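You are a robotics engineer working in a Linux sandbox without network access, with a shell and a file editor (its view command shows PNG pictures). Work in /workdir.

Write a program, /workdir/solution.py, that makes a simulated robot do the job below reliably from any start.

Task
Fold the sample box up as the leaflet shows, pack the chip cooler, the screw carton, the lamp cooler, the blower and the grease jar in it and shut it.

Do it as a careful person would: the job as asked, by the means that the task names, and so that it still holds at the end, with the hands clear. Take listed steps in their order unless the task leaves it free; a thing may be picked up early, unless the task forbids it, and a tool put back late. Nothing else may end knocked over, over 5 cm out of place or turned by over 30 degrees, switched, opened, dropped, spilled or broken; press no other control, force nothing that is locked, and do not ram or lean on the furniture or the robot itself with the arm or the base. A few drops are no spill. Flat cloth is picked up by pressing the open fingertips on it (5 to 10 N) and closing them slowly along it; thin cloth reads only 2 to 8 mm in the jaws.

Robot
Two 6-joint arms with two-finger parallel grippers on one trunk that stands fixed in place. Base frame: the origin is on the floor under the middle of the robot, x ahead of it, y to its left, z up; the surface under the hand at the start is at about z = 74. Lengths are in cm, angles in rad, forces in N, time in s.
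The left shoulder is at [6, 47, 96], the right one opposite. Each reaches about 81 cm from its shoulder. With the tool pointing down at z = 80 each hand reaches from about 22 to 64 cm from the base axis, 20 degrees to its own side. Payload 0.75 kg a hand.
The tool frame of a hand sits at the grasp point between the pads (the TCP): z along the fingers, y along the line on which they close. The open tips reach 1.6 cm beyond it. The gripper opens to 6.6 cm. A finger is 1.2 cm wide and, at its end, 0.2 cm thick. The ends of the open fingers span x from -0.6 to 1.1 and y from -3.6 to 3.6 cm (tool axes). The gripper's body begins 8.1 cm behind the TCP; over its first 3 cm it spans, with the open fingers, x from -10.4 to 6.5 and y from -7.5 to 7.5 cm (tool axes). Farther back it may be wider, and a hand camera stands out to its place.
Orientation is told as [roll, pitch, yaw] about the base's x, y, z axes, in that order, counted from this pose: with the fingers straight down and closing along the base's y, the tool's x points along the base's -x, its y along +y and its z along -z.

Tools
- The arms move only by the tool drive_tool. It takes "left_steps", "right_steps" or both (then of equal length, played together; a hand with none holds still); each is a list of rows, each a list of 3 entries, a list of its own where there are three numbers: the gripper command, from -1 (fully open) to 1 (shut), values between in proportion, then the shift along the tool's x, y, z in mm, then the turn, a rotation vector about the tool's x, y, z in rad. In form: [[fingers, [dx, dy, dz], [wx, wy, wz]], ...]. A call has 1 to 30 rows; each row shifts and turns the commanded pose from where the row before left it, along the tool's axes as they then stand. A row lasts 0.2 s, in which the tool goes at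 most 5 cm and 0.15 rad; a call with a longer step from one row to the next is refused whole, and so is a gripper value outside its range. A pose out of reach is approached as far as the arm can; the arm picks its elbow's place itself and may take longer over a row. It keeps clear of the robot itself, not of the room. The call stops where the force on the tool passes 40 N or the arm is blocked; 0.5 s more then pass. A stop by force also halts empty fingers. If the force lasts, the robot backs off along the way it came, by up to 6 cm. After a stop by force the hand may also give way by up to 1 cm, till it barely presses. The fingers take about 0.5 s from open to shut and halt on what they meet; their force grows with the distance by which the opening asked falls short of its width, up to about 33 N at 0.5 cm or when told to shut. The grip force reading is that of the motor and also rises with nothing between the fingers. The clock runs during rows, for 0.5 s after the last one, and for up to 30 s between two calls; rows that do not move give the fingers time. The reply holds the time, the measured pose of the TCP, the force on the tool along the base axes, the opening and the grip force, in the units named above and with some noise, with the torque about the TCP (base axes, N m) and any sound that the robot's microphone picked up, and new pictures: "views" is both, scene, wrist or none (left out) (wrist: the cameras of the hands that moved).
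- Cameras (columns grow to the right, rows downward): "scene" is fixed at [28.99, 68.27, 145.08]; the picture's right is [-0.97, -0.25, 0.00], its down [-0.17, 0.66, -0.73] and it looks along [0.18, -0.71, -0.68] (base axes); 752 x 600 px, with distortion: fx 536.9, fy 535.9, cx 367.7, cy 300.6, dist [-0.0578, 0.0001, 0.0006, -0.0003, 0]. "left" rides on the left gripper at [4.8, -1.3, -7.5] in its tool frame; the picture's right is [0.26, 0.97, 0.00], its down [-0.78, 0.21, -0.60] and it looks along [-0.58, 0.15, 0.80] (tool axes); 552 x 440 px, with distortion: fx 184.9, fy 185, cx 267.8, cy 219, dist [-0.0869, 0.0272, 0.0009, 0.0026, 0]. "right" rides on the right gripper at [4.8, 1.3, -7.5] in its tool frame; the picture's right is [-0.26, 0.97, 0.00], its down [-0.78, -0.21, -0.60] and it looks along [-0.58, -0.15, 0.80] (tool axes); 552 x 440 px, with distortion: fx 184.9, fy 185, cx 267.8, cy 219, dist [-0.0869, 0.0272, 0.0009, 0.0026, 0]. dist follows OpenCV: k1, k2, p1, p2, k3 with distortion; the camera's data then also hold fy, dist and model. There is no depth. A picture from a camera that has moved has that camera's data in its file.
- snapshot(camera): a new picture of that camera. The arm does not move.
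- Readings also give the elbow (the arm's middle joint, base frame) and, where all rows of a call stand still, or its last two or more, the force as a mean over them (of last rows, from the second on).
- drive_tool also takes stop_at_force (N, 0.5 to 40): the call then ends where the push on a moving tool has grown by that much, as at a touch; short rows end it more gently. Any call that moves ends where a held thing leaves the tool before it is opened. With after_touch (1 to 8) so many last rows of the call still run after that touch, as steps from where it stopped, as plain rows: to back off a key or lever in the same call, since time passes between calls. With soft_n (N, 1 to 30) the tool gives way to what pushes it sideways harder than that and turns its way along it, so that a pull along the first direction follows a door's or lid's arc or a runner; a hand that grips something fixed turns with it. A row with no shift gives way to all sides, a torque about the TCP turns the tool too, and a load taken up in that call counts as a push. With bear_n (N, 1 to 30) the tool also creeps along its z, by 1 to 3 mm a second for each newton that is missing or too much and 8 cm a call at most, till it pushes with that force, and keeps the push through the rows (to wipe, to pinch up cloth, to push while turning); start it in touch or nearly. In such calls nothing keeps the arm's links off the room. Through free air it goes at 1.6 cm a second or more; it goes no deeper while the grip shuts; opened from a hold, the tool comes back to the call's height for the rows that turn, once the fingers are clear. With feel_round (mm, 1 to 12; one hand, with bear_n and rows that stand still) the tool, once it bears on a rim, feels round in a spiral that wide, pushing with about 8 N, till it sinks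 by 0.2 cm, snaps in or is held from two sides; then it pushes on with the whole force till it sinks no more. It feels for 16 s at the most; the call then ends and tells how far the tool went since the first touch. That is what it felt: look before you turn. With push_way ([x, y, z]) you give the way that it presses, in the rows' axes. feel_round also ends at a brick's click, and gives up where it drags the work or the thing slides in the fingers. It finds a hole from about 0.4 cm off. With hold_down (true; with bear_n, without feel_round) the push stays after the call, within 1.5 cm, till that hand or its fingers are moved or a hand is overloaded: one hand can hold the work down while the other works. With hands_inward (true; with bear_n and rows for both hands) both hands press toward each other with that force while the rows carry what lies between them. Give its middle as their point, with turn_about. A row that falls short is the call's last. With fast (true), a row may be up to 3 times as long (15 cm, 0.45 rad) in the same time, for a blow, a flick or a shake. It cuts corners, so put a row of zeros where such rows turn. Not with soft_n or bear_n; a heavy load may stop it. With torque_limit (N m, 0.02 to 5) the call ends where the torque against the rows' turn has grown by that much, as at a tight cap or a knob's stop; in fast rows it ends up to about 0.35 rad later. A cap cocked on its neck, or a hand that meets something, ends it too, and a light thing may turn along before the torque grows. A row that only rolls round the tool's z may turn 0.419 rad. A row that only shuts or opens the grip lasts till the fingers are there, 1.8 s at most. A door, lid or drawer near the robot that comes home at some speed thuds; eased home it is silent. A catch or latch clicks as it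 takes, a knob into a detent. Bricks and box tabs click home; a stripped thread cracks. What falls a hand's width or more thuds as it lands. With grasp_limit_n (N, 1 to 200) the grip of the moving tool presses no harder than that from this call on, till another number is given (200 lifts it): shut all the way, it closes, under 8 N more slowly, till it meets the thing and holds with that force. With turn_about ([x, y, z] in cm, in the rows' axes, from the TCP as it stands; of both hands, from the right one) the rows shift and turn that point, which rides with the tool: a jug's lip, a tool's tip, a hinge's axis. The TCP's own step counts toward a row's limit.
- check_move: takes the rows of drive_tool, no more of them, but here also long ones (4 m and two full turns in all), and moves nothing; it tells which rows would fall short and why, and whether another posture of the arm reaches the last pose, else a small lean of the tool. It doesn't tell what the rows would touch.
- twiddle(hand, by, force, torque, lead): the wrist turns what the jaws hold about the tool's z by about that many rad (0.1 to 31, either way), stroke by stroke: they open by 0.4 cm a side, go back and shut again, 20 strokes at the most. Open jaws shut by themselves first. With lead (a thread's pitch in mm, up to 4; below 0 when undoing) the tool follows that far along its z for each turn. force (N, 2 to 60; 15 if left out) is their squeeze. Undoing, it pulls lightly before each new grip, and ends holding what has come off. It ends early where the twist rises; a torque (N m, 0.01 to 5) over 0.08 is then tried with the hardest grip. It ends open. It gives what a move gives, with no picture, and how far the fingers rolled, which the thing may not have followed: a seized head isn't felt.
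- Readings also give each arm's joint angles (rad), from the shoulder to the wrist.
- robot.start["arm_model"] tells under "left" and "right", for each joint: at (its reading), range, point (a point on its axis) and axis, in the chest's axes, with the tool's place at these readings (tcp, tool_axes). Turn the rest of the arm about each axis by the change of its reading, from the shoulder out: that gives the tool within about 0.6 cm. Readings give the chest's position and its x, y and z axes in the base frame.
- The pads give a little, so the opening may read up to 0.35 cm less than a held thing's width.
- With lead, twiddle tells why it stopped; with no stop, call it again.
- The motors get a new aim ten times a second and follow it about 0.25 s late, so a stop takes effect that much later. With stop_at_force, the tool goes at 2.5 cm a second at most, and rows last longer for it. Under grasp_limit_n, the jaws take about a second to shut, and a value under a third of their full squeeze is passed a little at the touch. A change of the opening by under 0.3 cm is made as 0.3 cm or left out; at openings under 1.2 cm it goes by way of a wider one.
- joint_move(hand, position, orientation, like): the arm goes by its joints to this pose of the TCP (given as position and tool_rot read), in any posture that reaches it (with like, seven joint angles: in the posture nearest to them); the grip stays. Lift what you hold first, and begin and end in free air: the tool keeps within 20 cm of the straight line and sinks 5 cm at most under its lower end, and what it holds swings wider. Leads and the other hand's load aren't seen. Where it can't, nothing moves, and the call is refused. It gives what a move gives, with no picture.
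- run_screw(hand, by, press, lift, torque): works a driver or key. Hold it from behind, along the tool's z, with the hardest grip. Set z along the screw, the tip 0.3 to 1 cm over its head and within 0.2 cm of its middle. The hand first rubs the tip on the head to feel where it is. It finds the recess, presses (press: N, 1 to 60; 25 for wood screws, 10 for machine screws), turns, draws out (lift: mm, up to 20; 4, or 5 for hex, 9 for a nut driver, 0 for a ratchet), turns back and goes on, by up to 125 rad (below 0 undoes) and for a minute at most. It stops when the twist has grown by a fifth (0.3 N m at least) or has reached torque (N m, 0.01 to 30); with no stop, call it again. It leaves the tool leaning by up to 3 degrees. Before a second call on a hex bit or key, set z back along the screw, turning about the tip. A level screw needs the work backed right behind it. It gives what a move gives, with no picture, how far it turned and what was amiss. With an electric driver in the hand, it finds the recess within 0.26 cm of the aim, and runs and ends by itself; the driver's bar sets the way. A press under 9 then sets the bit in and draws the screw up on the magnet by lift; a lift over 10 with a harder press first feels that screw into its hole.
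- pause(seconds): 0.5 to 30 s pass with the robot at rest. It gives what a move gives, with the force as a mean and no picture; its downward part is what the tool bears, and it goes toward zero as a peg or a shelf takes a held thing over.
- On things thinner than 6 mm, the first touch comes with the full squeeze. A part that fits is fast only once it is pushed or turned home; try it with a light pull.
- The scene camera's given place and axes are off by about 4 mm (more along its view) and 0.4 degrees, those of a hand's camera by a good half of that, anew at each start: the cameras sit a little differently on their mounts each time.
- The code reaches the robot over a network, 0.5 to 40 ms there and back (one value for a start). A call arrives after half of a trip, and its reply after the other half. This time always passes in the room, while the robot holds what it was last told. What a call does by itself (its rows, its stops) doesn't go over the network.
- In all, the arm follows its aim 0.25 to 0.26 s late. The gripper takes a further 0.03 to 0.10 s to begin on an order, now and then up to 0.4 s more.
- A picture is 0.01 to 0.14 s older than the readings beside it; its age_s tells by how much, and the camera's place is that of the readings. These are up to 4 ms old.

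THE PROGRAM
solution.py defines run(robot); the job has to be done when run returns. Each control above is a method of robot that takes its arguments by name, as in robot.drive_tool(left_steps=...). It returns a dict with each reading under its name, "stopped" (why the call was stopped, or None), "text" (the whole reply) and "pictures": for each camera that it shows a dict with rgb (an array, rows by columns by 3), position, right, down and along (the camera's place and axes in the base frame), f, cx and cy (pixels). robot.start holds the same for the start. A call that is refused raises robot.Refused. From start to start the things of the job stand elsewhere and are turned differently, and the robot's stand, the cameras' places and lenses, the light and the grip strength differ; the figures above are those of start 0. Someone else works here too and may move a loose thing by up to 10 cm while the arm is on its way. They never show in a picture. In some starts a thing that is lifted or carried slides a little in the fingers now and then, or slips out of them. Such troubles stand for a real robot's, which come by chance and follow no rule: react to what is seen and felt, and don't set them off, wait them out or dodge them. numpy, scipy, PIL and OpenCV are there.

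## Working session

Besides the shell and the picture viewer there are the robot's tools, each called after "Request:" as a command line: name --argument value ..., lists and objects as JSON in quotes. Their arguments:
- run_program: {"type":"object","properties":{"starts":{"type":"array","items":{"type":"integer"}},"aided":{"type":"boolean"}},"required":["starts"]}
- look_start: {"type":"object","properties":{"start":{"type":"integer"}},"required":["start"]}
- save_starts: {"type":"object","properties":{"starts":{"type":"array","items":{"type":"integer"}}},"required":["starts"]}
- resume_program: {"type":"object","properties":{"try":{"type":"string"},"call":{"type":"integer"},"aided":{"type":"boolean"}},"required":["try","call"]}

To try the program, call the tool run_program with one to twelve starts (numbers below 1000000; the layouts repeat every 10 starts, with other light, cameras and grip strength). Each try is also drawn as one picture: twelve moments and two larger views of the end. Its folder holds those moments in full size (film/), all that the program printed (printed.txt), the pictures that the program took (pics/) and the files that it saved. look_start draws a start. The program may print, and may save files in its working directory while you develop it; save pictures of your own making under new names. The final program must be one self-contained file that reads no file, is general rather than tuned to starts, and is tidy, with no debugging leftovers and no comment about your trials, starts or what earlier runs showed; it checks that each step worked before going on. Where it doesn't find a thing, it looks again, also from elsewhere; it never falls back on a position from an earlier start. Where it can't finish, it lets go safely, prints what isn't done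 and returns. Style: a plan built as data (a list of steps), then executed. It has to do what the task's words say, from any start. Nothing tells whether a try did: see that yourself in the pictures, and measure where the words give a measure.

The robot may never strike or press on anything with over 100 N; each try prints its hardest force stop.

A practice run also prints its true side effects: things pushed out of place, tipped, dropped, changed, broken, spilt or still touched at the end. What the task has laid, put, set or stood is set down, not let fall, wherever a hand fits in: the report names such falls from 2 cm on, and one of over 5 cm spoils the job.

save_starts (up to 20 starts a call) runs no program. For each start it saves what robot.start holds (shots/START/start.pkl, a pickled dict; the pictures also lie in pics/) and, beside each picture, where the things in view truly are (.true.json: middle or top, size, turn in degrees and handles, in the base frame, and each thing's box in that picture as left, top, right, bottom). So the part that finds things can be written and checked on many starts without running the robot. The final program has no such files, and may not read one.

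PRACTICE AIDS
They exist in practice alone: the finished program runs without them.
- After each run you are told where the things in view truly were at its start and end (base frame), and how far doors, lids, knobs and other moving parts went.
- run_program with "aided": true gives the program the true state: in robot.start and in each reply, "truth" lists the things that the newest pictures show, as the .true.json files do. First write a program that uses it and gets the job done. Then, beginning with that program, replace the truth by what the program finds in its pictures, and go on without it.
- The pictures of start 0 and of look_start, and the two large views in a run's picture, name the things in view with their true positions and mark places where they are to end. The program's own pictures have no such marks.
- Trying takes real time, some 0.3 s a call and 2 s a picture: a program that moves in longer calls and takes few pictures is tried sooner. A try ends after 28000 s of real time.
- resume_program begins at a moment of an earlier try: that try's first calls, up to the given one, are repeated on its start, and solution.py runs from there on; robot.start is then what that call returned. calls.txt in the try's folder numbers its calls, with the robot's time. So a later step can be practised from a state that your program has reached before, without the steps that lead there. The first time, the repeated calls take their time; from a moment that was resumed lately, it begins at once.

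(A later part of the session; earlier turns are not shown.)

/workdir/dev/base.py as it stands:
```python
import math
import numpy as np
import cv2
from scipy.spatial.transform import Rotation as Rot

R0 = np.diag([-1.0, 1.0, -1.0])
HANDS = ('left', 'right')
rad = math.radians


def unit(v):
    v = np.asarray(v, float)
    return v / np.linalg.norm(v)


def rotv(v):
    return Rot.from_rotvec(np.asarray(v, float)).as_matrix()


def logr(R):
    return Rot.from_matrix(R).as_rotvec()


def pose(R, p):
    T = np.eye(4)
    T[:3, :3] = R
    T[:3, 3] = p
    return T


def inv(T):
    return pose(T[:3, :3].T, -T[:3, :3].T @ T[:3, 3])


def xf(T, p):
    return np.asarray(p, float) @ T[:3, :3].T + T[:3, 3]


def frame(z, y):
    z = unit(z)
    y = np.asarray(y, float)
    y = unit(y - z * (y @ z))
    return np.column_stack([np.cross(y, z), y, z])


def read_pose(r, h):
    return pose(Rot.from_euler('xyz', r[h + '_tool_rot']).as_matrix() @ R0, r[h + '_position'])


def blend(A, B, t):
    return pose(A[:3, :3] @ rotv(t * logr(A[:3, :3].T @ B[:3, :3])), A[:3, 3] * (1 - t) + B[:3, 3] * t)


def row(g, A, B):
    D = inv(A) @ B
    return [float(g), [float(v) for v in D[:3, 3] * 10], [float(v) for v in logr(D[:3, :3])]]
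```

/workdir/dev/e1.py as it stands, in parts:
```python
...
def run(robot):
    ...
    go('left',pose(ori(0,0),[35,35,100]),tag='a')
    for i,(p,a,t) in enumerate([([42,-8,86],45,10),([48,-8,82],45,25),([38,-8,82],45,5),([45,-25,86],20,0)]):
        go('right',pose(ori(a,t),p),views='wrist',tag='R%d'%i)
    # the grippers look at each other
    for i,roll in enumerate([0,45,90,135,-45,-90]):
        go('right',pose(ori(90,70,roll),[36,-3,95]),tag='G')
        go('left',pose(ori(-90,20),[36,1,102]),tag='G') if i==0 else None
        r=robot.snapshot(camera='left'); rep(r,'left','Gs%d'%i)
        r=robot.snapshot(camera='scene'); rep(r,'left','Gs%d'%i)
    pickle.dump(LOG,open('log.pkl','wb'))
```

Request:
run_program --starts '[0]' --aided true

```text
start 0: the program crashed; ended at 38 s after 20 calls; force stops 0; side effects: none; picture: runs/003_start0/film.png
truly, at the start (base frame, cm): sample box middle [41.3, 3.5, 74.1], turned 4.0 degrees; chip cooler middle [34.8, -24.4, 75.2], turned -83.0 degrees; sample box inside top [41.3, 3.7, 74.3], turned 4.0 degrees; screw carton middle [39.9, -33.1, 75.1], turned -101.0 degrees; lamp cooler middle [47.6, -24.3, 75.2], turned -84.0 degrees; blower middle [55.8, -20.5, 75.0], turned -103.0 degrees; grease jar middle [53.2, -37.1, 75.4], turned -64.0 degrees; sample box left side middle [28.6, 2.6, 74.1], turned to 0.0 degrees (shut 90.0, open 0.0); sample box front wall middle [42.1, -7.7, 74.1], turned to -0.0 degrees (shut 90.0, open 0.0); sample box left front ear middle [29.4, -8.6, 74.1], turned to -0.0 degrees (shut 90.0, open 0.0); sample box back wall middle [40.6, 14.7, 74.1], turned to -0.0 degrees (shut 90.0, open 0.0); sample box left back ear middle [27.9, 13.8, 74.1], turned to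 0.0 degrees (shut 90.0, open 0.0); sample box wall top middle [42.3, -10.6, 74.1], turned to -0.0 degrees (shut 90.0, open 0.0); sample box inner wall middle [42.5, -13.4, 74.1], turned to -0.0 degrees (shut 90.0, open 0.0); sample box right side middle [54.0, 4.4, 74.1], turned to 0.0 degrees (shut 90.0, open 0.0); sample box right front ear middle [54.8, -6.9, 74.1], turned to -0.0 degrees (shut 90.0, open 0.0)
truly, at the end (base frame, cm): sample box middle [41.3, 3.5, 74.1], turned 4.0 degrees; chip cooler middle [34.8, -24.4, 75.2], turned -83.0 degrees; sample box inside top [41.3, 3.7, 74.3], turned 4.0 degrees; screw carton middle [39.9, -33.1, 75.1], turned -101.0 degrees; lamp cooler middle [47.6, -24.3, 75.2], turned -84.0 degrees; blower middle [55.8, -20.5, 75.0], turned -103.0 degrees; grease jar middle [53.2, -37.1, 75.4], turned -64.0 degrees; sample box front wall middle [42.1, -7.7, 74.1], turned to -0.0 degrees (shut 90.0, open 0.0); sample box left front ear middle [29.4, -8.6, 74.1], turned to -0.0 degrees (shut 90.0, open 0.0); sample box wall top middle [42.3, -10.6, 74.1], turned to -0.0 degrees (shut 90.0, open 0.0); sample box left side middle [28.6, 2.6, 74.1], turned to 0.0 degrees (shut 90.0, open 0.0); sample box inner wall middle [42.5, -13.4, 74.1], turned to -0.0 degrees (shut 90.0, open 0.0); sample box right front ear middle [54.8, -6.9, 74.1], turned to -0.0 degrees (shut 90.0, open 0.0); sample box back wall middle [40.6, 14.7, 74.1], turned to -0.0 degrees (shut 90.0, open 0.0); sample box right side middle [54.0, 4.4, 74.1], turned to 0.0 degrees (shut 90.0, open 0.0); sample box left back ear middle [27.9, 13.8, 74.1], turned to 0.0 degrees (shut 90.0, open 0.0)
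truly, parts that move: sample box left side turns from 90 (shut) to 0 (open) degrees: 0 at the start, 0 to 0 on the way, 0 at the end; sample box front wall turns from 90 (shut) to 0 (open) degrees: -0 at the start, -0 to -0 on the way, -0 at the end; sample box left front ear turns from 90 (shut) to 0 (open) degrees: -0 at the start, -0 to -0 on the way, -0 at the end; sample box back wall turns from 90 (shut) to 0 (open) degrees: -0 at the start, -0 to -0 on the way, -0 at the end; sample box left back ear turns from 90 (shut) to 0 (open) degrees: 0 at the start, 0 to 0 on the way, 0 at the end; sample box wall top turns from 90 (shut) to 0 (open) degrees: -0 at the start, -0 to -0 on the way, -0 at the end; sample box inner wall turns from 90 (shut) to 0 (open) degrees: -0 at the start, -0 to -0 on the way, -0 at the end; sample box right side turns from 90 (shut) to 0 (open) degrees: 0 at the start, 0 to 0 on the way, 0 at the end
0.314, 0.0, 1.97, 0.099, 0.712, -0.393]
L2 left t 11.3 meas-cmd [-0.23  0.18  0.41] [-0.7 -0.3  0.1] F [-10.2, 9.8, 0.7] None [0.737, 0.485, 0.0, 1.635, 0.019, 0.834, -0.059]
L3 left t 12.7 meas-cmd [-0.05  0.26  0.51] [-0.5 -0.3  0. ] F [-11.6, 14.3, 0.0] None [0.864, 0.661, 0.0, 1.246, -0.012, 1.051, 0.086]
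L4 left t 14.2 meas-cmd [-0.4   0.   -1.14] [ 0.6  1.4 -0. ] F [13.2, -11.1, -6.2] None [0.681, 0.62, 0.0, 1.585, 0.103, 0.531, -0.182]
L5 left t 15.7 meas-cmd [ 0.05 -0.02 -0.78] [-0.1  0.5 -0.1] F [9.9, -11.1, -6.3] None [0.862, 0.531, 0.0, 1.674, 0.0, 0.855, 0.075]
L6 left t 18.2 meas-cmd [-0.6  -0.01 -0.48] [-0.5  1.1  0.1] F [-6.0, 3.7, -0.8] None [0.625, 0.382, 0.0, 1.792, -1.124, 0.367, 1.414]
L7 left t 19.6 meas-cmd [-0.19  0.42  0.42] [-0.5  0.5  0.5] F [-9.6, 7.2, 4.3] None [0.686, 0.552, 0.0, 1.6, -1.353, 0.283, 1.559]
a left t 22.9 meas-cmd [ 0.24 -0.2  -0.35] [-0.6  0.4  0.2] F [11.8, -5.5, 1.9] None [0.387, -0.113, 0.0, 1.915, 0.014, 1.342, 0.387]
R0 right t 26.4 meas-cmd [ 0.08 -0.62 -0.36] [-0.7 -0.  -0.6] F [-10.2, -11.7, 0.7] None [0.822, 0.602, 0.0, 1.381, -0.019, 0.995, 0.056]
R1 right t 27.5 meas-cmd [0.09 0.03 0.41] [-0.3 -0.4  0.4] F [2.8, 2.3, 4.3] None [0.744, 0.665, 0.0, 1.445, 0.019, 0.592, -0.063]
R2 right t 29.1 meas-cmd [-0.04 -0.61 -1.73] [-1.8  0.5 -0.1] F [-0.2, -0.5, -5.7] None [0.885, 0.667, 0.0, 1.454, -0.026, 0.965, 0.113]
R3 right t 31.2 meas-cmd [-0.09  0.16 -1.16] [-0.9  0.7  0.6] F [12.0, 7.7, -3.3] None [0.52, 0.482, 0.0, 1.613, -0.007, 1.066, 0.164]
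G right t 34.5 meas-cmd [ 0.16 -0.41 -0.25] [-1.  -0.3 -0.3] F [-9.0, -8.7, 2.3] None [0.695, 0.374, 0.0, 1.918, 1.749, 0.81, -2.234]
G left t 37.8 meas-cmd [-0.11  0.56  0.37] [-0.4 -0.2  0.7] F [-11.9, 15.7, -6.7] None [0.913, 0.459, 0.0, 1.082, 0.215, 1.316, -0.67]
Traceback (most recent call last):
  File "solution.py", line 93, in run
    r=robot.snapshot(camera='left'); rep(r,'left','Gs%d'%i)
                                     ~~~^^^^^^^^^^^^^^^^^^^
  File "solution.py", line 64, in rep
    M=read_pose(r,h); D=inv(cmd[h])@M
  File "solution.py", line 47, in read_pose
    return pose(Rot.from_euler('xyz', r[h + '_tool_rot']).as_matrix() @ R0, r[h + '_position'])
                                      ~^^^^^^^^^^^^^^^^^
KeyError: 'left_tool_rot'
```

```bash
cd /workdir/dev && head -8 ../runs/003_start0/printed.txt; sed -i "s/r=robot.snapshot(camera='left'); rep(r,'left','Gs%d'%i)/r=robot.snapshot(camera='left'); LOG.append(('Gs',r,st['r'])); print(r.keys(),r['text'])/; s/r=robot.snapshot(camera='scene'); rep(r,'left','Gs%d'%i)/r=robot.snapshot(camera='scene');LOG.append(('Gs',r,st['r']))/" e1.py && cat base.py e1.py > ../solution.py
```

```text
a left t 3.4 meas-cmd [ 0.01 -0.09 -0.28] [-0.2  0.8 -0.2] F [12.3, -5.2, 4.2] None [0.389, -0.115, 0.0, 1.915, 0.009, 1.354, 0.382]
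still left t 4.1 meas-cmd [ 0.01 -0.03 -0.3 ] [-0.3  0.8 -0.2] F [11.7, -5.3, 3.4] None [0.387, -0.117, 0.0, 1.916, 0.01, 1.354, 0.38]
still left t 4.8 meas-cmd [ 0.   -0.02 -0.3 ] [-0.3  0.8 -0.2] F [10.6, -5.4, 2.6] None [0.387, -0.117, 0.0, 1.918, 0.01, 1.353, 0.38]
still left t 5.5 meas-cmd [-0.01 -0.01 -0.31] [-0.3  0.8 -0.2] F [9.7, -4.5, 1.9] None [0.387, -0.117, 0.0, 1.918, 0.01, 1.353, 0.38]
L0 left t 7.5 meas-cmd [-0.24  0.04  0.45] [-0.7 -0.2  0. ] F [-12.6, 6.4, -0.7] None [0.445, 0.379, 0.0, 1.66, 0.091, 1.255, 0.408]
L1 left t 9.6 meas-cmd [-0.25 -0.25 -0.62] [-0.1  1.1  0.1] F [12.3, -6.5, -3.8] None [0.461, 0.314, 0.0, 1.97, 0.099, 0.712, -0.393]
L2 left t 11.3 meas-cmd [-0.23  0.18  0.41] [-0.7 -0.3  0.1] F [-10.2, 9.8, 0.7] None [0.737, 0.485, 0.0, 1.635, 0.019, 0.834, -0.059]
L3 left t 12.7 meas-cmd [-0.05  0.26  0.51] [-0.5 -0.3  0. ] F [-11.6, 14.3, 0.0] None [0.864, 0.661, 0.0, 1.246, -0.012, 1.051, 0.086]
```

Request:
run_program --starts '[0]'

```text
start 0: the program ran to its end; ended at 51 s after 36 calls; force stops 0; side effects: none; picture: runs/004_start0/film.png
truly, at the start (base frame, cm): sample box middle [41.3, 3.5, 74.1], turned 4.0 degrees; chip cooler middle [34.8, -24.4, 75.2], turned -83.0 degrees; sample box inside top [41.3, 3.7, 74.3], turned 4.0 degrees; screw carton middle [39.9, -33.1, 75.1], turned -101.0 degrees; lamp cooler middle [47.6, -24.3, 75.2], turned -84.0 degrees; blower middle [55.8, -20.5, 75.0], turned -103.0 degrees; grease jar middle [53.2, -37.1, 75.4], turned -64.0 degrees; sample box left side middle [28.6, 2.6, 74.1], turned to 0.0 degrees (shut 90.0, open 0.0); sample box front wall middle [42.1, -7.7, 74.1], turned to -0.0 degrees (shut 90.0, open 0.0); sample box left front ear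 middle [29.4, -8.6, 74.1], turned to -0.0 degrees (shut 90.0, open 0.0); sample box back wall middle [40.6, 14.7, 74.1], turned to -0.0 degrees (shut 90.0, open 0.0); sample box left back ear middle [27.9, 13.8, 74.1], turned to 0.0 degrees (shut 90.0, open 0.0); sample box wall top middle [42.3, -10.6, 74.1], turned to -0.0 degrees (shut 90.0, open 0.0); sample box inner wall middle [42.5, -13.4, 74.1], turned to -0.0 degrees (shut 90.0, open 0.0); sample box right side middle [54.0, 4.4, 74.1], turned to 0.0 degrees (shut 90.0, open 0.0); sample box right front ear middle [54.8, -6.9, 74.1], turned to -0.0 degrees (shut 90.0, open 0.0)
truly, at the end (base frame, cm): sample box middle [41.3, 3.5, 74.1], turned 4.0 degrees; chip cooler middle [34.8, -24.4, 75.2], turned -83.0 degrees; sample box inside top [41.3, 3.7, 74.3], turned 4.0 degrees; screw carton middle [39.9, -33.1, 75.1], turned -101.0 degrees; lamp cooler middle [47.6, -24.3, 75.2], turned -84.0 degrees; blower middle [55.8, -20.5, 75.0], turned -103.0 degrees; grease jar middle [53.2, -37.1, 75.4], turned -64.0 degrees; sample box front wall middle [42.1, -7.7, 74.1], turned to -0.0 degrees (shut 90.0, open 0.0); sample box left front ear middle [29.4, -8.6, 74.1], turned to -0.0 degrees (shut 90.0, open 0.0); sample box wall top middle [42.3, -10.6, 74.1], turned to -0.0 degrees (shut 90.0, open 0.0); sample box left side middle [28.6, 2.6, 74.1], turned to 0.0 degrees (shut 90.0, open 0.0); sample box inner wall middle [42.5, -13.4, 74.1], turned to -0.0 degrees (shut 90.0, open 0.0); sample box right front ear middle [54.8, -6.9, 74.1], turned to -0.0 degrees (shut 90.0, open 0.0); sample box back wall middle [40.6, 14.7, 74.1], turned to -0.0 degrees (shut 90.0, open 0.0); sample box right side middle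 [54.0, 4.4, 74.1], turned to 0.0 degrees (shut 90.0, open 0.0); sample box left back ear middle [27.9, 13.8, 74.1], turned to 0.0 degrees (shut 90.0, open 0.0)
truly, parts that move: sample box left side turns from 90 (shut) to 0 (open) degrees: 0 at the start, 0 to 0 on the way, 0 at the end; sample box front wall turns from 90 (shut) to 0 (open) degrees: -0 at the start, -0 to -0 on the way, -0 at the end; sample box left front ear turns from 90 (shut) to 0 (open) degrees: -0 at the start, -0 to -0 on the way, -0 at the end; sample box back wall turns from 90 (shut) to 0 (open) degrees: -0 at the start, -0 to -0 on the way, -0 at the end; sample box left back ear turns from 90 (shut) to 0 (open) degrees: 0 at the start, 0 to 0 on the way, 0 at the end; sample box wall top turns from 90 (shut) to 0 (open) degrees: -0 at the start, -0 to -0 on the way, -0 at the end; sample box inner wall turns from 90 (shut) to 0 (open) degrees: -0 at the start, -0 to -0 on the way, -0 at the end; sample box right side turns from 90 (shut) to 0 (open) degrees: 0 at the start, 0 to 0 on the way, 0 at the end
eft t 14.2 meas-cmd [-0.45  0.02 -1.19] [ 0.6  1.4 -0. ] F [13.2, -11.1, -6.3] None [0.681, 0.62, 0.0, 1.588, 0.101, 0.529, -0.18]
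L5 left t 15.7 meas-cmd [ 0.03 -0.09 -0.8 ] [-0.1  0.3  0.3] F [9.9, -11.2, -6.4] None [0.864, 0.531, 0.0, 1.674, -0.003, 0.853, 0.086]
L6 left t 18.3 meas-cmd [-0.6  -0.03 -0.4 ] [-0.5  0.9  0.4] F [-5.5, 3.2, -0.6] None [0.628, 0.38, 0.0, 1.792, -1.136, 0.37, 1.429]
L7 left t 19.6 meas-cmd [-0.2   0.41  0.47] [-0.4 -0.1  0.8] F [-9.5, 7.1, 4.5] None [0.689, 0.552, 0.0, 1.604, -1.391, 0.288, 1.597]
a left t 23.0 meas-cmd [ 0.19 -0.18 -0.31] [-0.9  0.2  0. ] F [12.0, -5.4, 1.7] None [0.386, -0.119, 0.0, 1.92, 0.017, 1.339, 0.38]
R0 right t 26.6 meas-cmd [ 0.11 -0.47 -0.36] [-0.7  0.1 -0.4] F [-10.1, -12.9, 1.5] None [0.824, 0.607, 0.0, 1.368, -0.017, 1.002, 0.051]
R1 right t 27.8 meas-cmd [0.08 0.04 0.4 ] [-0.6 -0.6  0.3] F [3.9, 3.5, 4.5] None [0.745, 0.667, 0.0, 1.443, 0.01, 0.595, -0.056]
R2 right t 29.3 meas-cmd [-0.1  -0.77 -1.86] [-2.1  0.8  0.3] F [-2.4, -3.2, -6.4] None [0.883, 0.668, 0.0, 1.456, -0.024, 0.969, 0.105]
R3 right t 31.4 meas-cmd [-0.14  0.1  -1.21] [-1.   0.9  0.7] F [9.1, 6.0, -3.8] None [0.52, 0.483, 0.0, 1.613, -0.009, 1.068, 0.162]
G right t 34.8 meas-cmd [ 0.16 -0.33 -0.24] [-0.8 -0.3 -0.3] F [-9.0, -8.9, 2.2] None [0.693, 0.377, 0.0, 1.916, 1.749, 0.815, -2.236]
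G left t 38.2 meas-cmd [-0.08  0.6   0.34] [-0.3 -0.4  0.6] F [-11.8, 15.6, -6.7] None [0.913, 0.459, 0.0, 1.084, 0.213, 1.314, -0.674]
dict_keys(['stopped', 'text', 'taken', 'pictures']) taken
G right t 40.2 meas-cmd [ 0.08 -0.15 -0.13] [-0.6 -0.8  0.2] F [-3.7, -3.2, 3.5] None [0.696, 0.379, 0.0, 1.911, 1.752, 0.817, -1.461]
dict_keys(['stopped', 'text', 'taken', 'pictures']) taken
G right t 42.1 meas-cmd [ 0.1  -0.14 -0.14] [-0.6 -0.6  0.1] F [-2.0, -2.5, 2.4] None [0.698, 0.379, 0.0, 1.911, 1.752, 0.815, -0.672]
dict_keys(['stopped', 'text', 'taken', 'pictures']) taken
G right t 44.2 meas-cmd [ 0.09 -0.13 -0.12] [-0.5 -0.5  0. ] F [-1.9, -1.7, 1.7] None [0.698, 0.379, 0.0, 1.911, 1.756, 0.817, 0.113]
dict_keys(['stopped', 'text', 'taken', 'pictures']) taken
G right t 50.1 meas-cmd [ 0.09 -0.1  -0.15] [-0.5 -0.2 -0. ] F [-1.9, -0.9, 2.2] None [0.698, 0.38, 0.0, 1.911, 1.758, 0.815, -3.023]
dict_keys(['stopped', 'text', 'taken', 'pictures']) taken
G right t 50.9 meas-cmd [ 0.02 -0.15 -0.3 ] [ -1.   39.5 -14.7] F [-4.0, -4.2, -0.1] None [0.698, 0.38, 0.0, 1.911, 1.745, 0.813, -3.063]
dict_keys(['stopped', 'text', 'taken', 'pictures']) taken
```

```bash
cd /workdir; ls runs/004_start0 runs/004_start0/pics | grep -v json
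```

```text
runs/004_start0:
calls.txt
film
film.png
log.pkl
pics
printed.txt
solution.py

runs/004_start0/pics:
000_left.png
000_right.png
000_scene.png
001_left.png
001_scene.png
005_left.png
006_left.png
008_left.png
009_left.png
010_left.png
011_left.png
013_left.png
014_left.png
017_right.png
018_right.png
019_right.png
021_right.png
025_left.png
026_scene.png
028_left.png
029_scene.png
031_left.png
032_scene.png
034_left.png
035_scene.png
038_left.png
039_scene.png
041_left.png
042_scene.png
```

```bash
cd /workdir && cat > dev/mont.py <<'E'
import sys,glob
from PIL import Image,ImageDraw
def mont(files,out,cols=3,w=552):
    ims=[Image.open(f).convert('RGB') for f in files]
    h=int(w*0.8)
    rows=(len(ims)+cols-1)//cols
    m=Image.new('RGB',(w*cols,h*rows))
    for j,(im,f) in enumerate(zip(ims,files)):
        im=im.resize((w,h),Image.LANCZOS); ImageDraw.Draw(im).text((4,4),f.split('/')[-1],fill=(255,255,0))
        m.paste(im,((j%cols)*w,(j//cols)*h))
    m.save(out)
if __name__=='__main__':
    mont(sys.argv[4:],sys.argv[1],int(sys.argv[2]),int(sys.argv[3]))
E
cd runs/004_start0/pics; python3 /workdir/dev/mont.py /tmp/a.png 3 552 001_left.png 005_left.png 006_left.png 008_left.png 009_left.png 010_left.png 011_left.png 013_left.png 017_right.png;  python3 /workdir/dev/mont.py /tmp/b.png 3 552 025_left.png 028_left.png 031_left.png 034_left.png 038_left.png 026_scene.png 029_scene.png 032_scene.png 035_scene.png
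```

```text
(no output)
```

View /tmp/a.png

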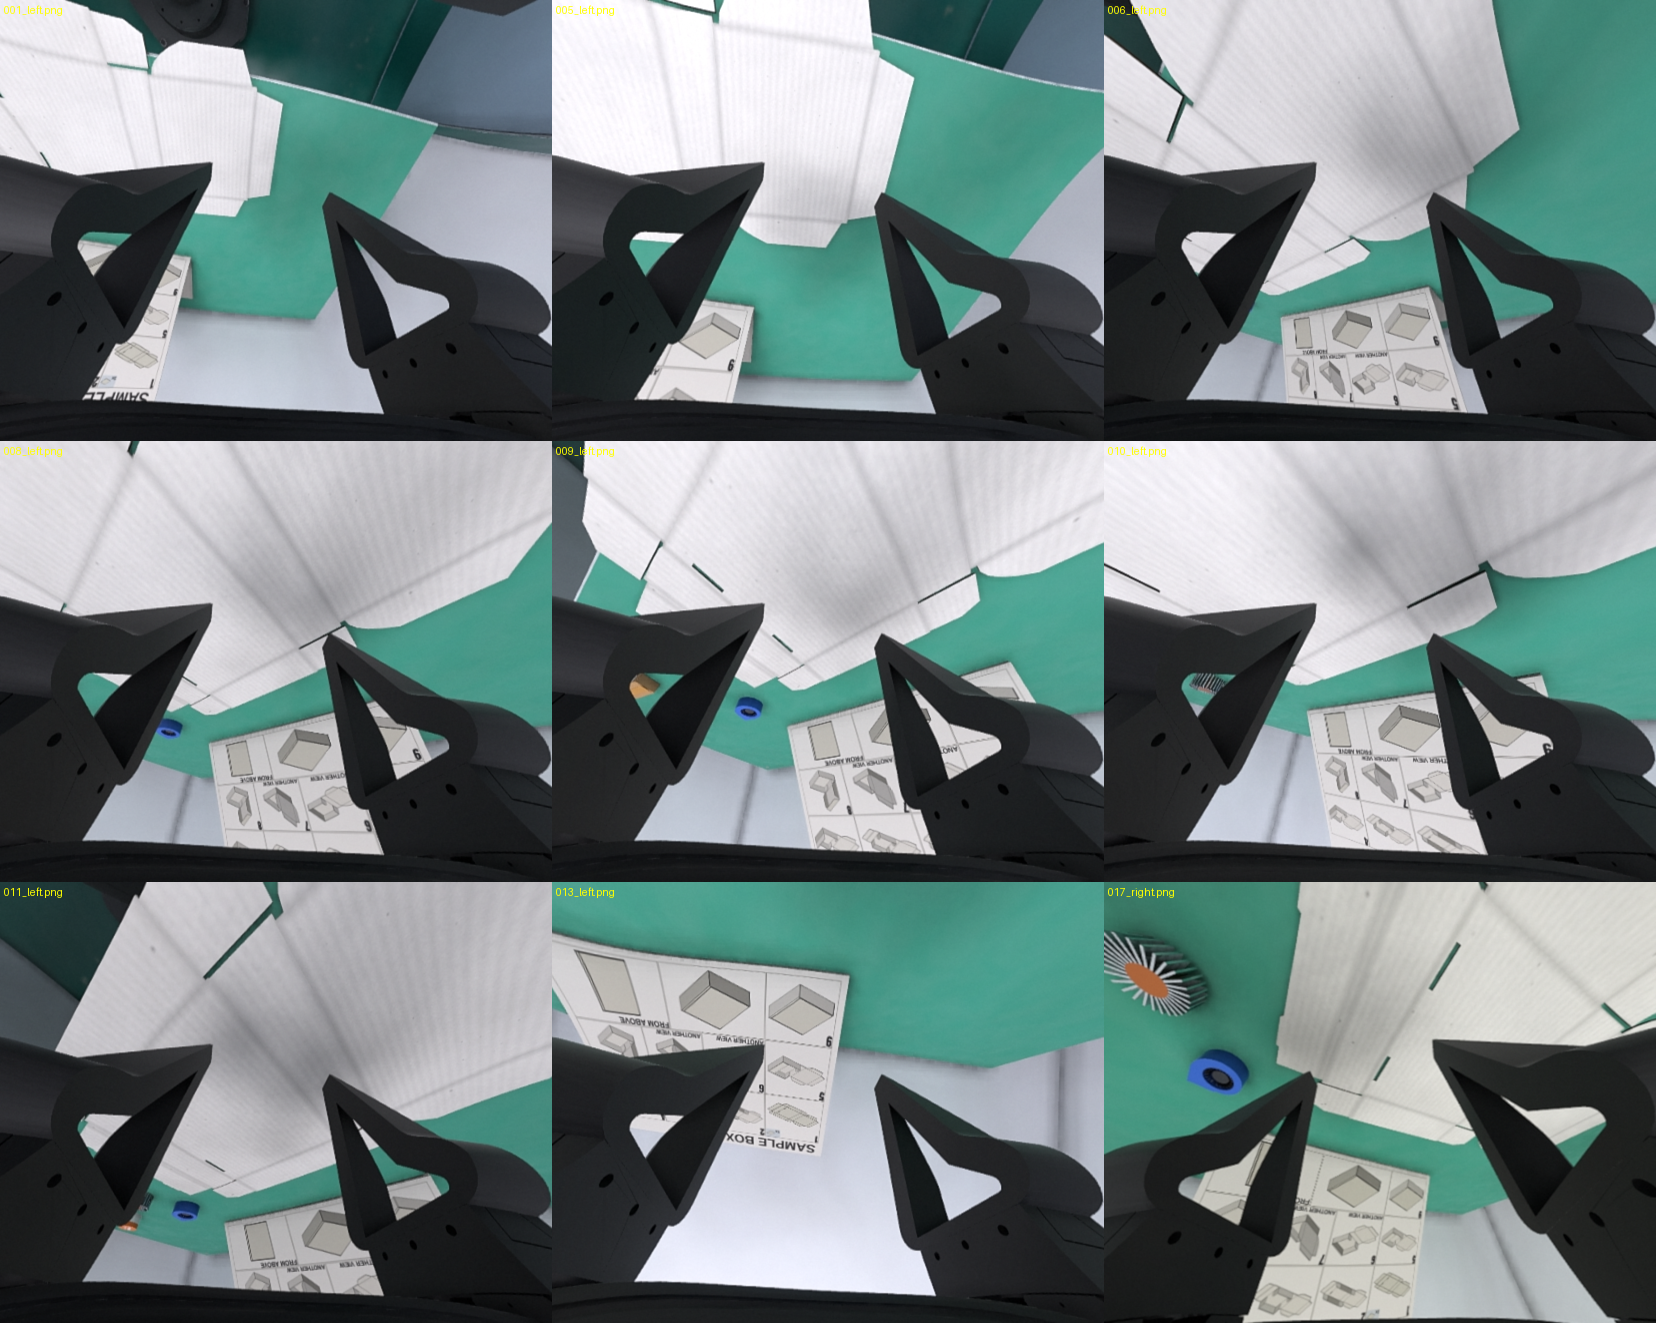

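View /tmp/b.png

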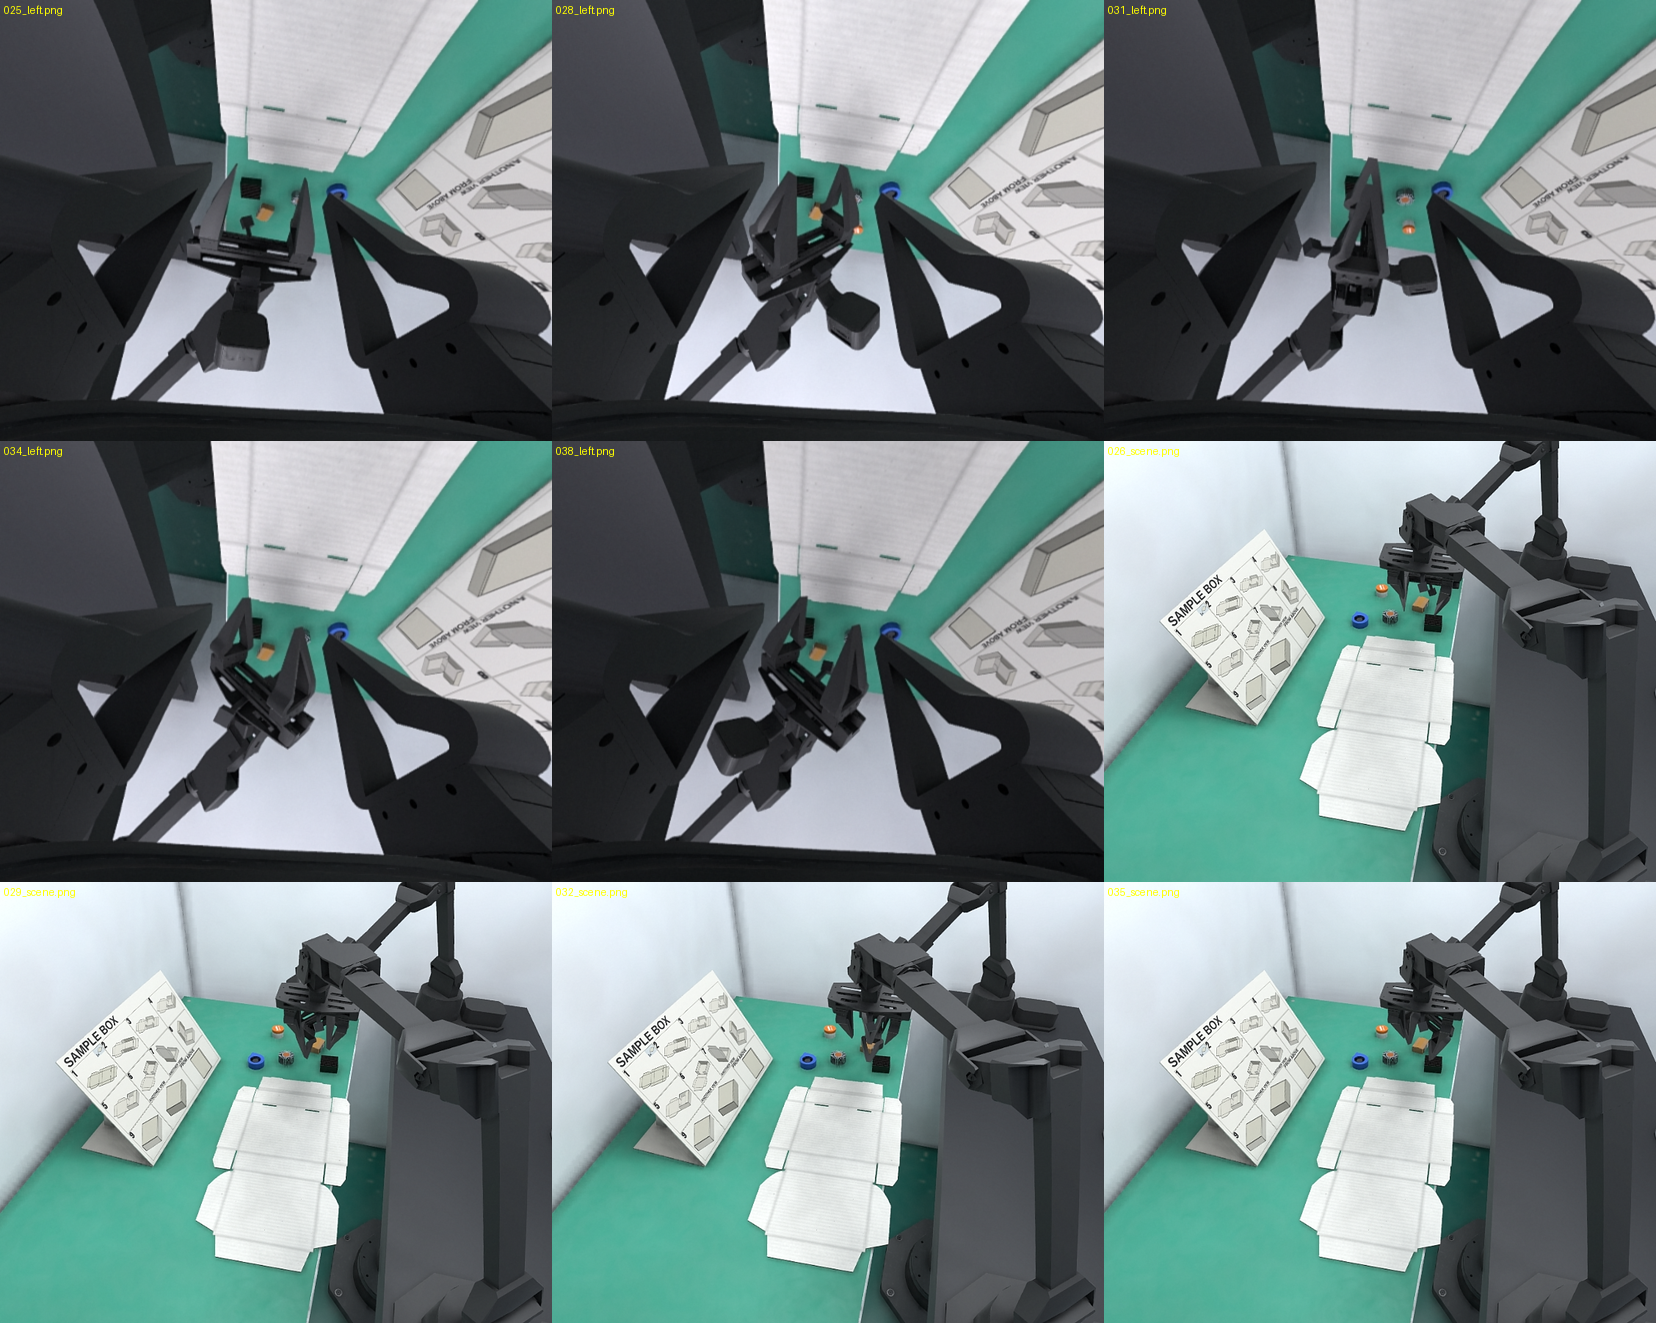

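```bash
cd /workdir/dev && cat > cam.py <<'E'
class Cam:
    def __init__(s, p):
        s.rgb = p.get('rgb')
        R = np.column_stack([p['right'], p['down'], p['along']])
        u, _, vt = np.linalg.svd(R)
        s.T = pose(u @ vt, p['position'])
        s.K = np.array([[p['f'], 0, p['cx']], [0, p.get('fy', p['f']), p['cy']], [0, 0, 1.0]])
        s.d = np.array(p.get('dist', np.zeros(5)), float)

    def pix(s, Pc):
        z = np.maximum(Pc[..., 2], 1e-3)
        x, y = Pc[..., 0] / z, Pc[..., 1] / z
        r2 = np.minimum(x * x + y * y, 6.0)
        k1, k2, p1, p2, k3 = s.d
        g = 1 + r2 * (k1 + r2 * (k2 + r2 * k3))
        return np.stack([s.K[0, 0] * (x * g + 2 * p1 * x * y + p2 * (r2 + 2 * x * x)) + s.K[0, 2],
                         s.K[1, 1] * (y * g + p1 * (r2 + 2 * y * y) + 2 * p2 * x * y) + s.K[1, 2]], -1)

    def proj(s, P):
        return s.pix(xf(inv(s.T), P))

    def rays(s, uv):
        uv = np.asarray(uv, float).reshape(-1, 1, 2)
        n = cv2.undistortPointsIter(uv, s.K, s.d, None, None, (3, 30, 1e-7)).reshape(-1, 2)
        return np.c_[n, np.ones(len(n))] @ s.T[:3, :3].T

    def on_plane(s, uv, z):
        d = s.rays(uv)
        return s.T[:3, 3] + d * ((z - s.T[2, 3]) / d[:, 2])[:, None]
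E
cat > rect.py <<'E'
exec(open('base.py').read());exec(open('cam.py').read())
import pickle,json
def truthT(i):
    t={x['name']:x for x in json.load(open(f'../shots/{i}/pics/000_scene.true.json'))['things']}
    b=t['sample box']; return pose(rotv([0,0,rad(b['yaw'])]),[b['centre'][0],b['centre'][1],74.3]),t
S=20
xs=np.arange(-19,19,1/S); ys=np.arange(38,-22,-1/S)
G=np.stack(list(np.meshgrid(xs,ys))+[np.zeros((len(ys),len(xs)))],-1)
out=[]
for i in [14,16,19,10]:
    s=pickle.load(open(f'../shots/{i}/start.pkl','rb')); c=Cam(s['pictures']['scene']); T,t=truthT(i)
    uv=c.proj(xf(T,G)).astype(np.float32)
    im=cv2.remap(c.rgb,uv[...,0],uv[...,1],cv2.INTER_CUBIC)
    out.append(im)
cv2.imwrite('/tmp/a.png',cv2.resize(np.hstack(out),None,fx=.6,fy=.6,interpolation=cv2.INTER_AREA)[...,::-1])
# pivots in box frame
acc={}
for i in range(10):
    T,_=truthT(i)
    for c in ['scene','left','right']:
      for j in (i,i+10):
        for x in json.load(open(f'../shots/{j}/pics/000_{c}.true.json'))['things']:
            if 'pivot' in x:
                acc.setdefault(x['name'],{})[i]=np.r_[xf(inv(T),x['pivot'])[:2],xf(inv(T),x['centre'])[:2],xf(inv(T),x.get('handles',[x['centre']])[0])[:2]]
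for k,v in acc.items(): print(k,len(v),np.round(np.mean(list(v.values()),0),2))
E
python3 rect.py
```

```text
sample box left side 10 [-1.013e+01  0.000e+00 -1.271e+01 -1.000e-02 -1.271e+01 -1.000e-02]
sample box front wall 10 [ -0.    -8.67  -0.   -11.24  -0.   -11.24]
sample box left front ear 10 [-12.76  -8.31 -12.71 -11.23 -11.69 -13.5 ]
sample box back wall 10 [ 0.04  8.65  0.05 11.22  0.05 11.22]
sample box left back ear 10 [-12.74   8.33 -12.66  11.19 -11.65  13.39]
sample box wall top 10 [ 1.000e-02 -1.377e+01 -0.000e+00 -1.413e+01 -0.000e+00 -1.413e+01]
sample box inner wall 10 [ 0.000e+00 -1.443e+01  0.000e+00 -1.696e+01  1.000e-02 -1.867e+01]
sample box right side 10 [10.16 -0.02 12.73 -0.04 12.73 -0.04]
sample box right front ear 7 [ 12.78  -8.34  12.73 -11.26  12.29 -13.54]
sample box left lid wing 7 [ -9.62  21.92 -11.62  22.27 -13.14  23.45]
sample box lid 4 [ 0.07 13.77  0.08 21.93  0.08 21.93]
```

View /tmp/a.png

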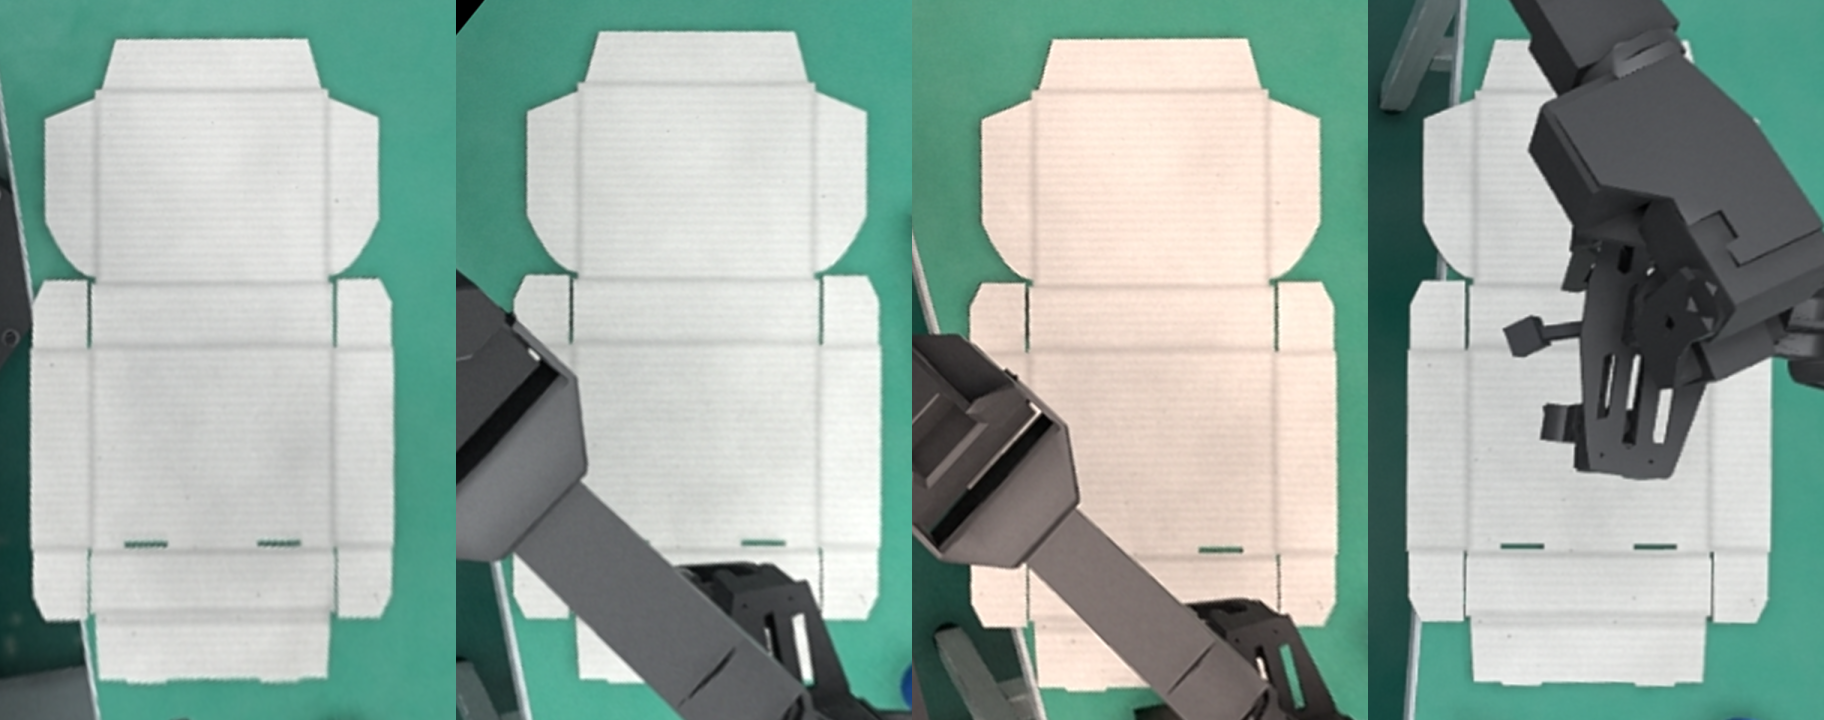

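```bash
cd /workdir/runs/004_start0/pics && python3 -c "
from PIL import Image
L=[('010_left.png',(280,100,440,220)),('011_left.png',(60,0,220,120)),('018_right.png',(130,20,290,140)),('019_right.png',(130,0,290,120)),('025_left.png',(170,150,330,270)),('031_left.png',(190,140,350,260))]
m=Image.new('RGB',(1800,900))
for j,(f,b) in enumerate(L): m.paste(Image.open(f).crop(b).resize((600,450),Image.BICUBIC),((j%3)*600,(j//3)*450))
m.save('/tmp/a.png')"
```

```text
(no output)
```

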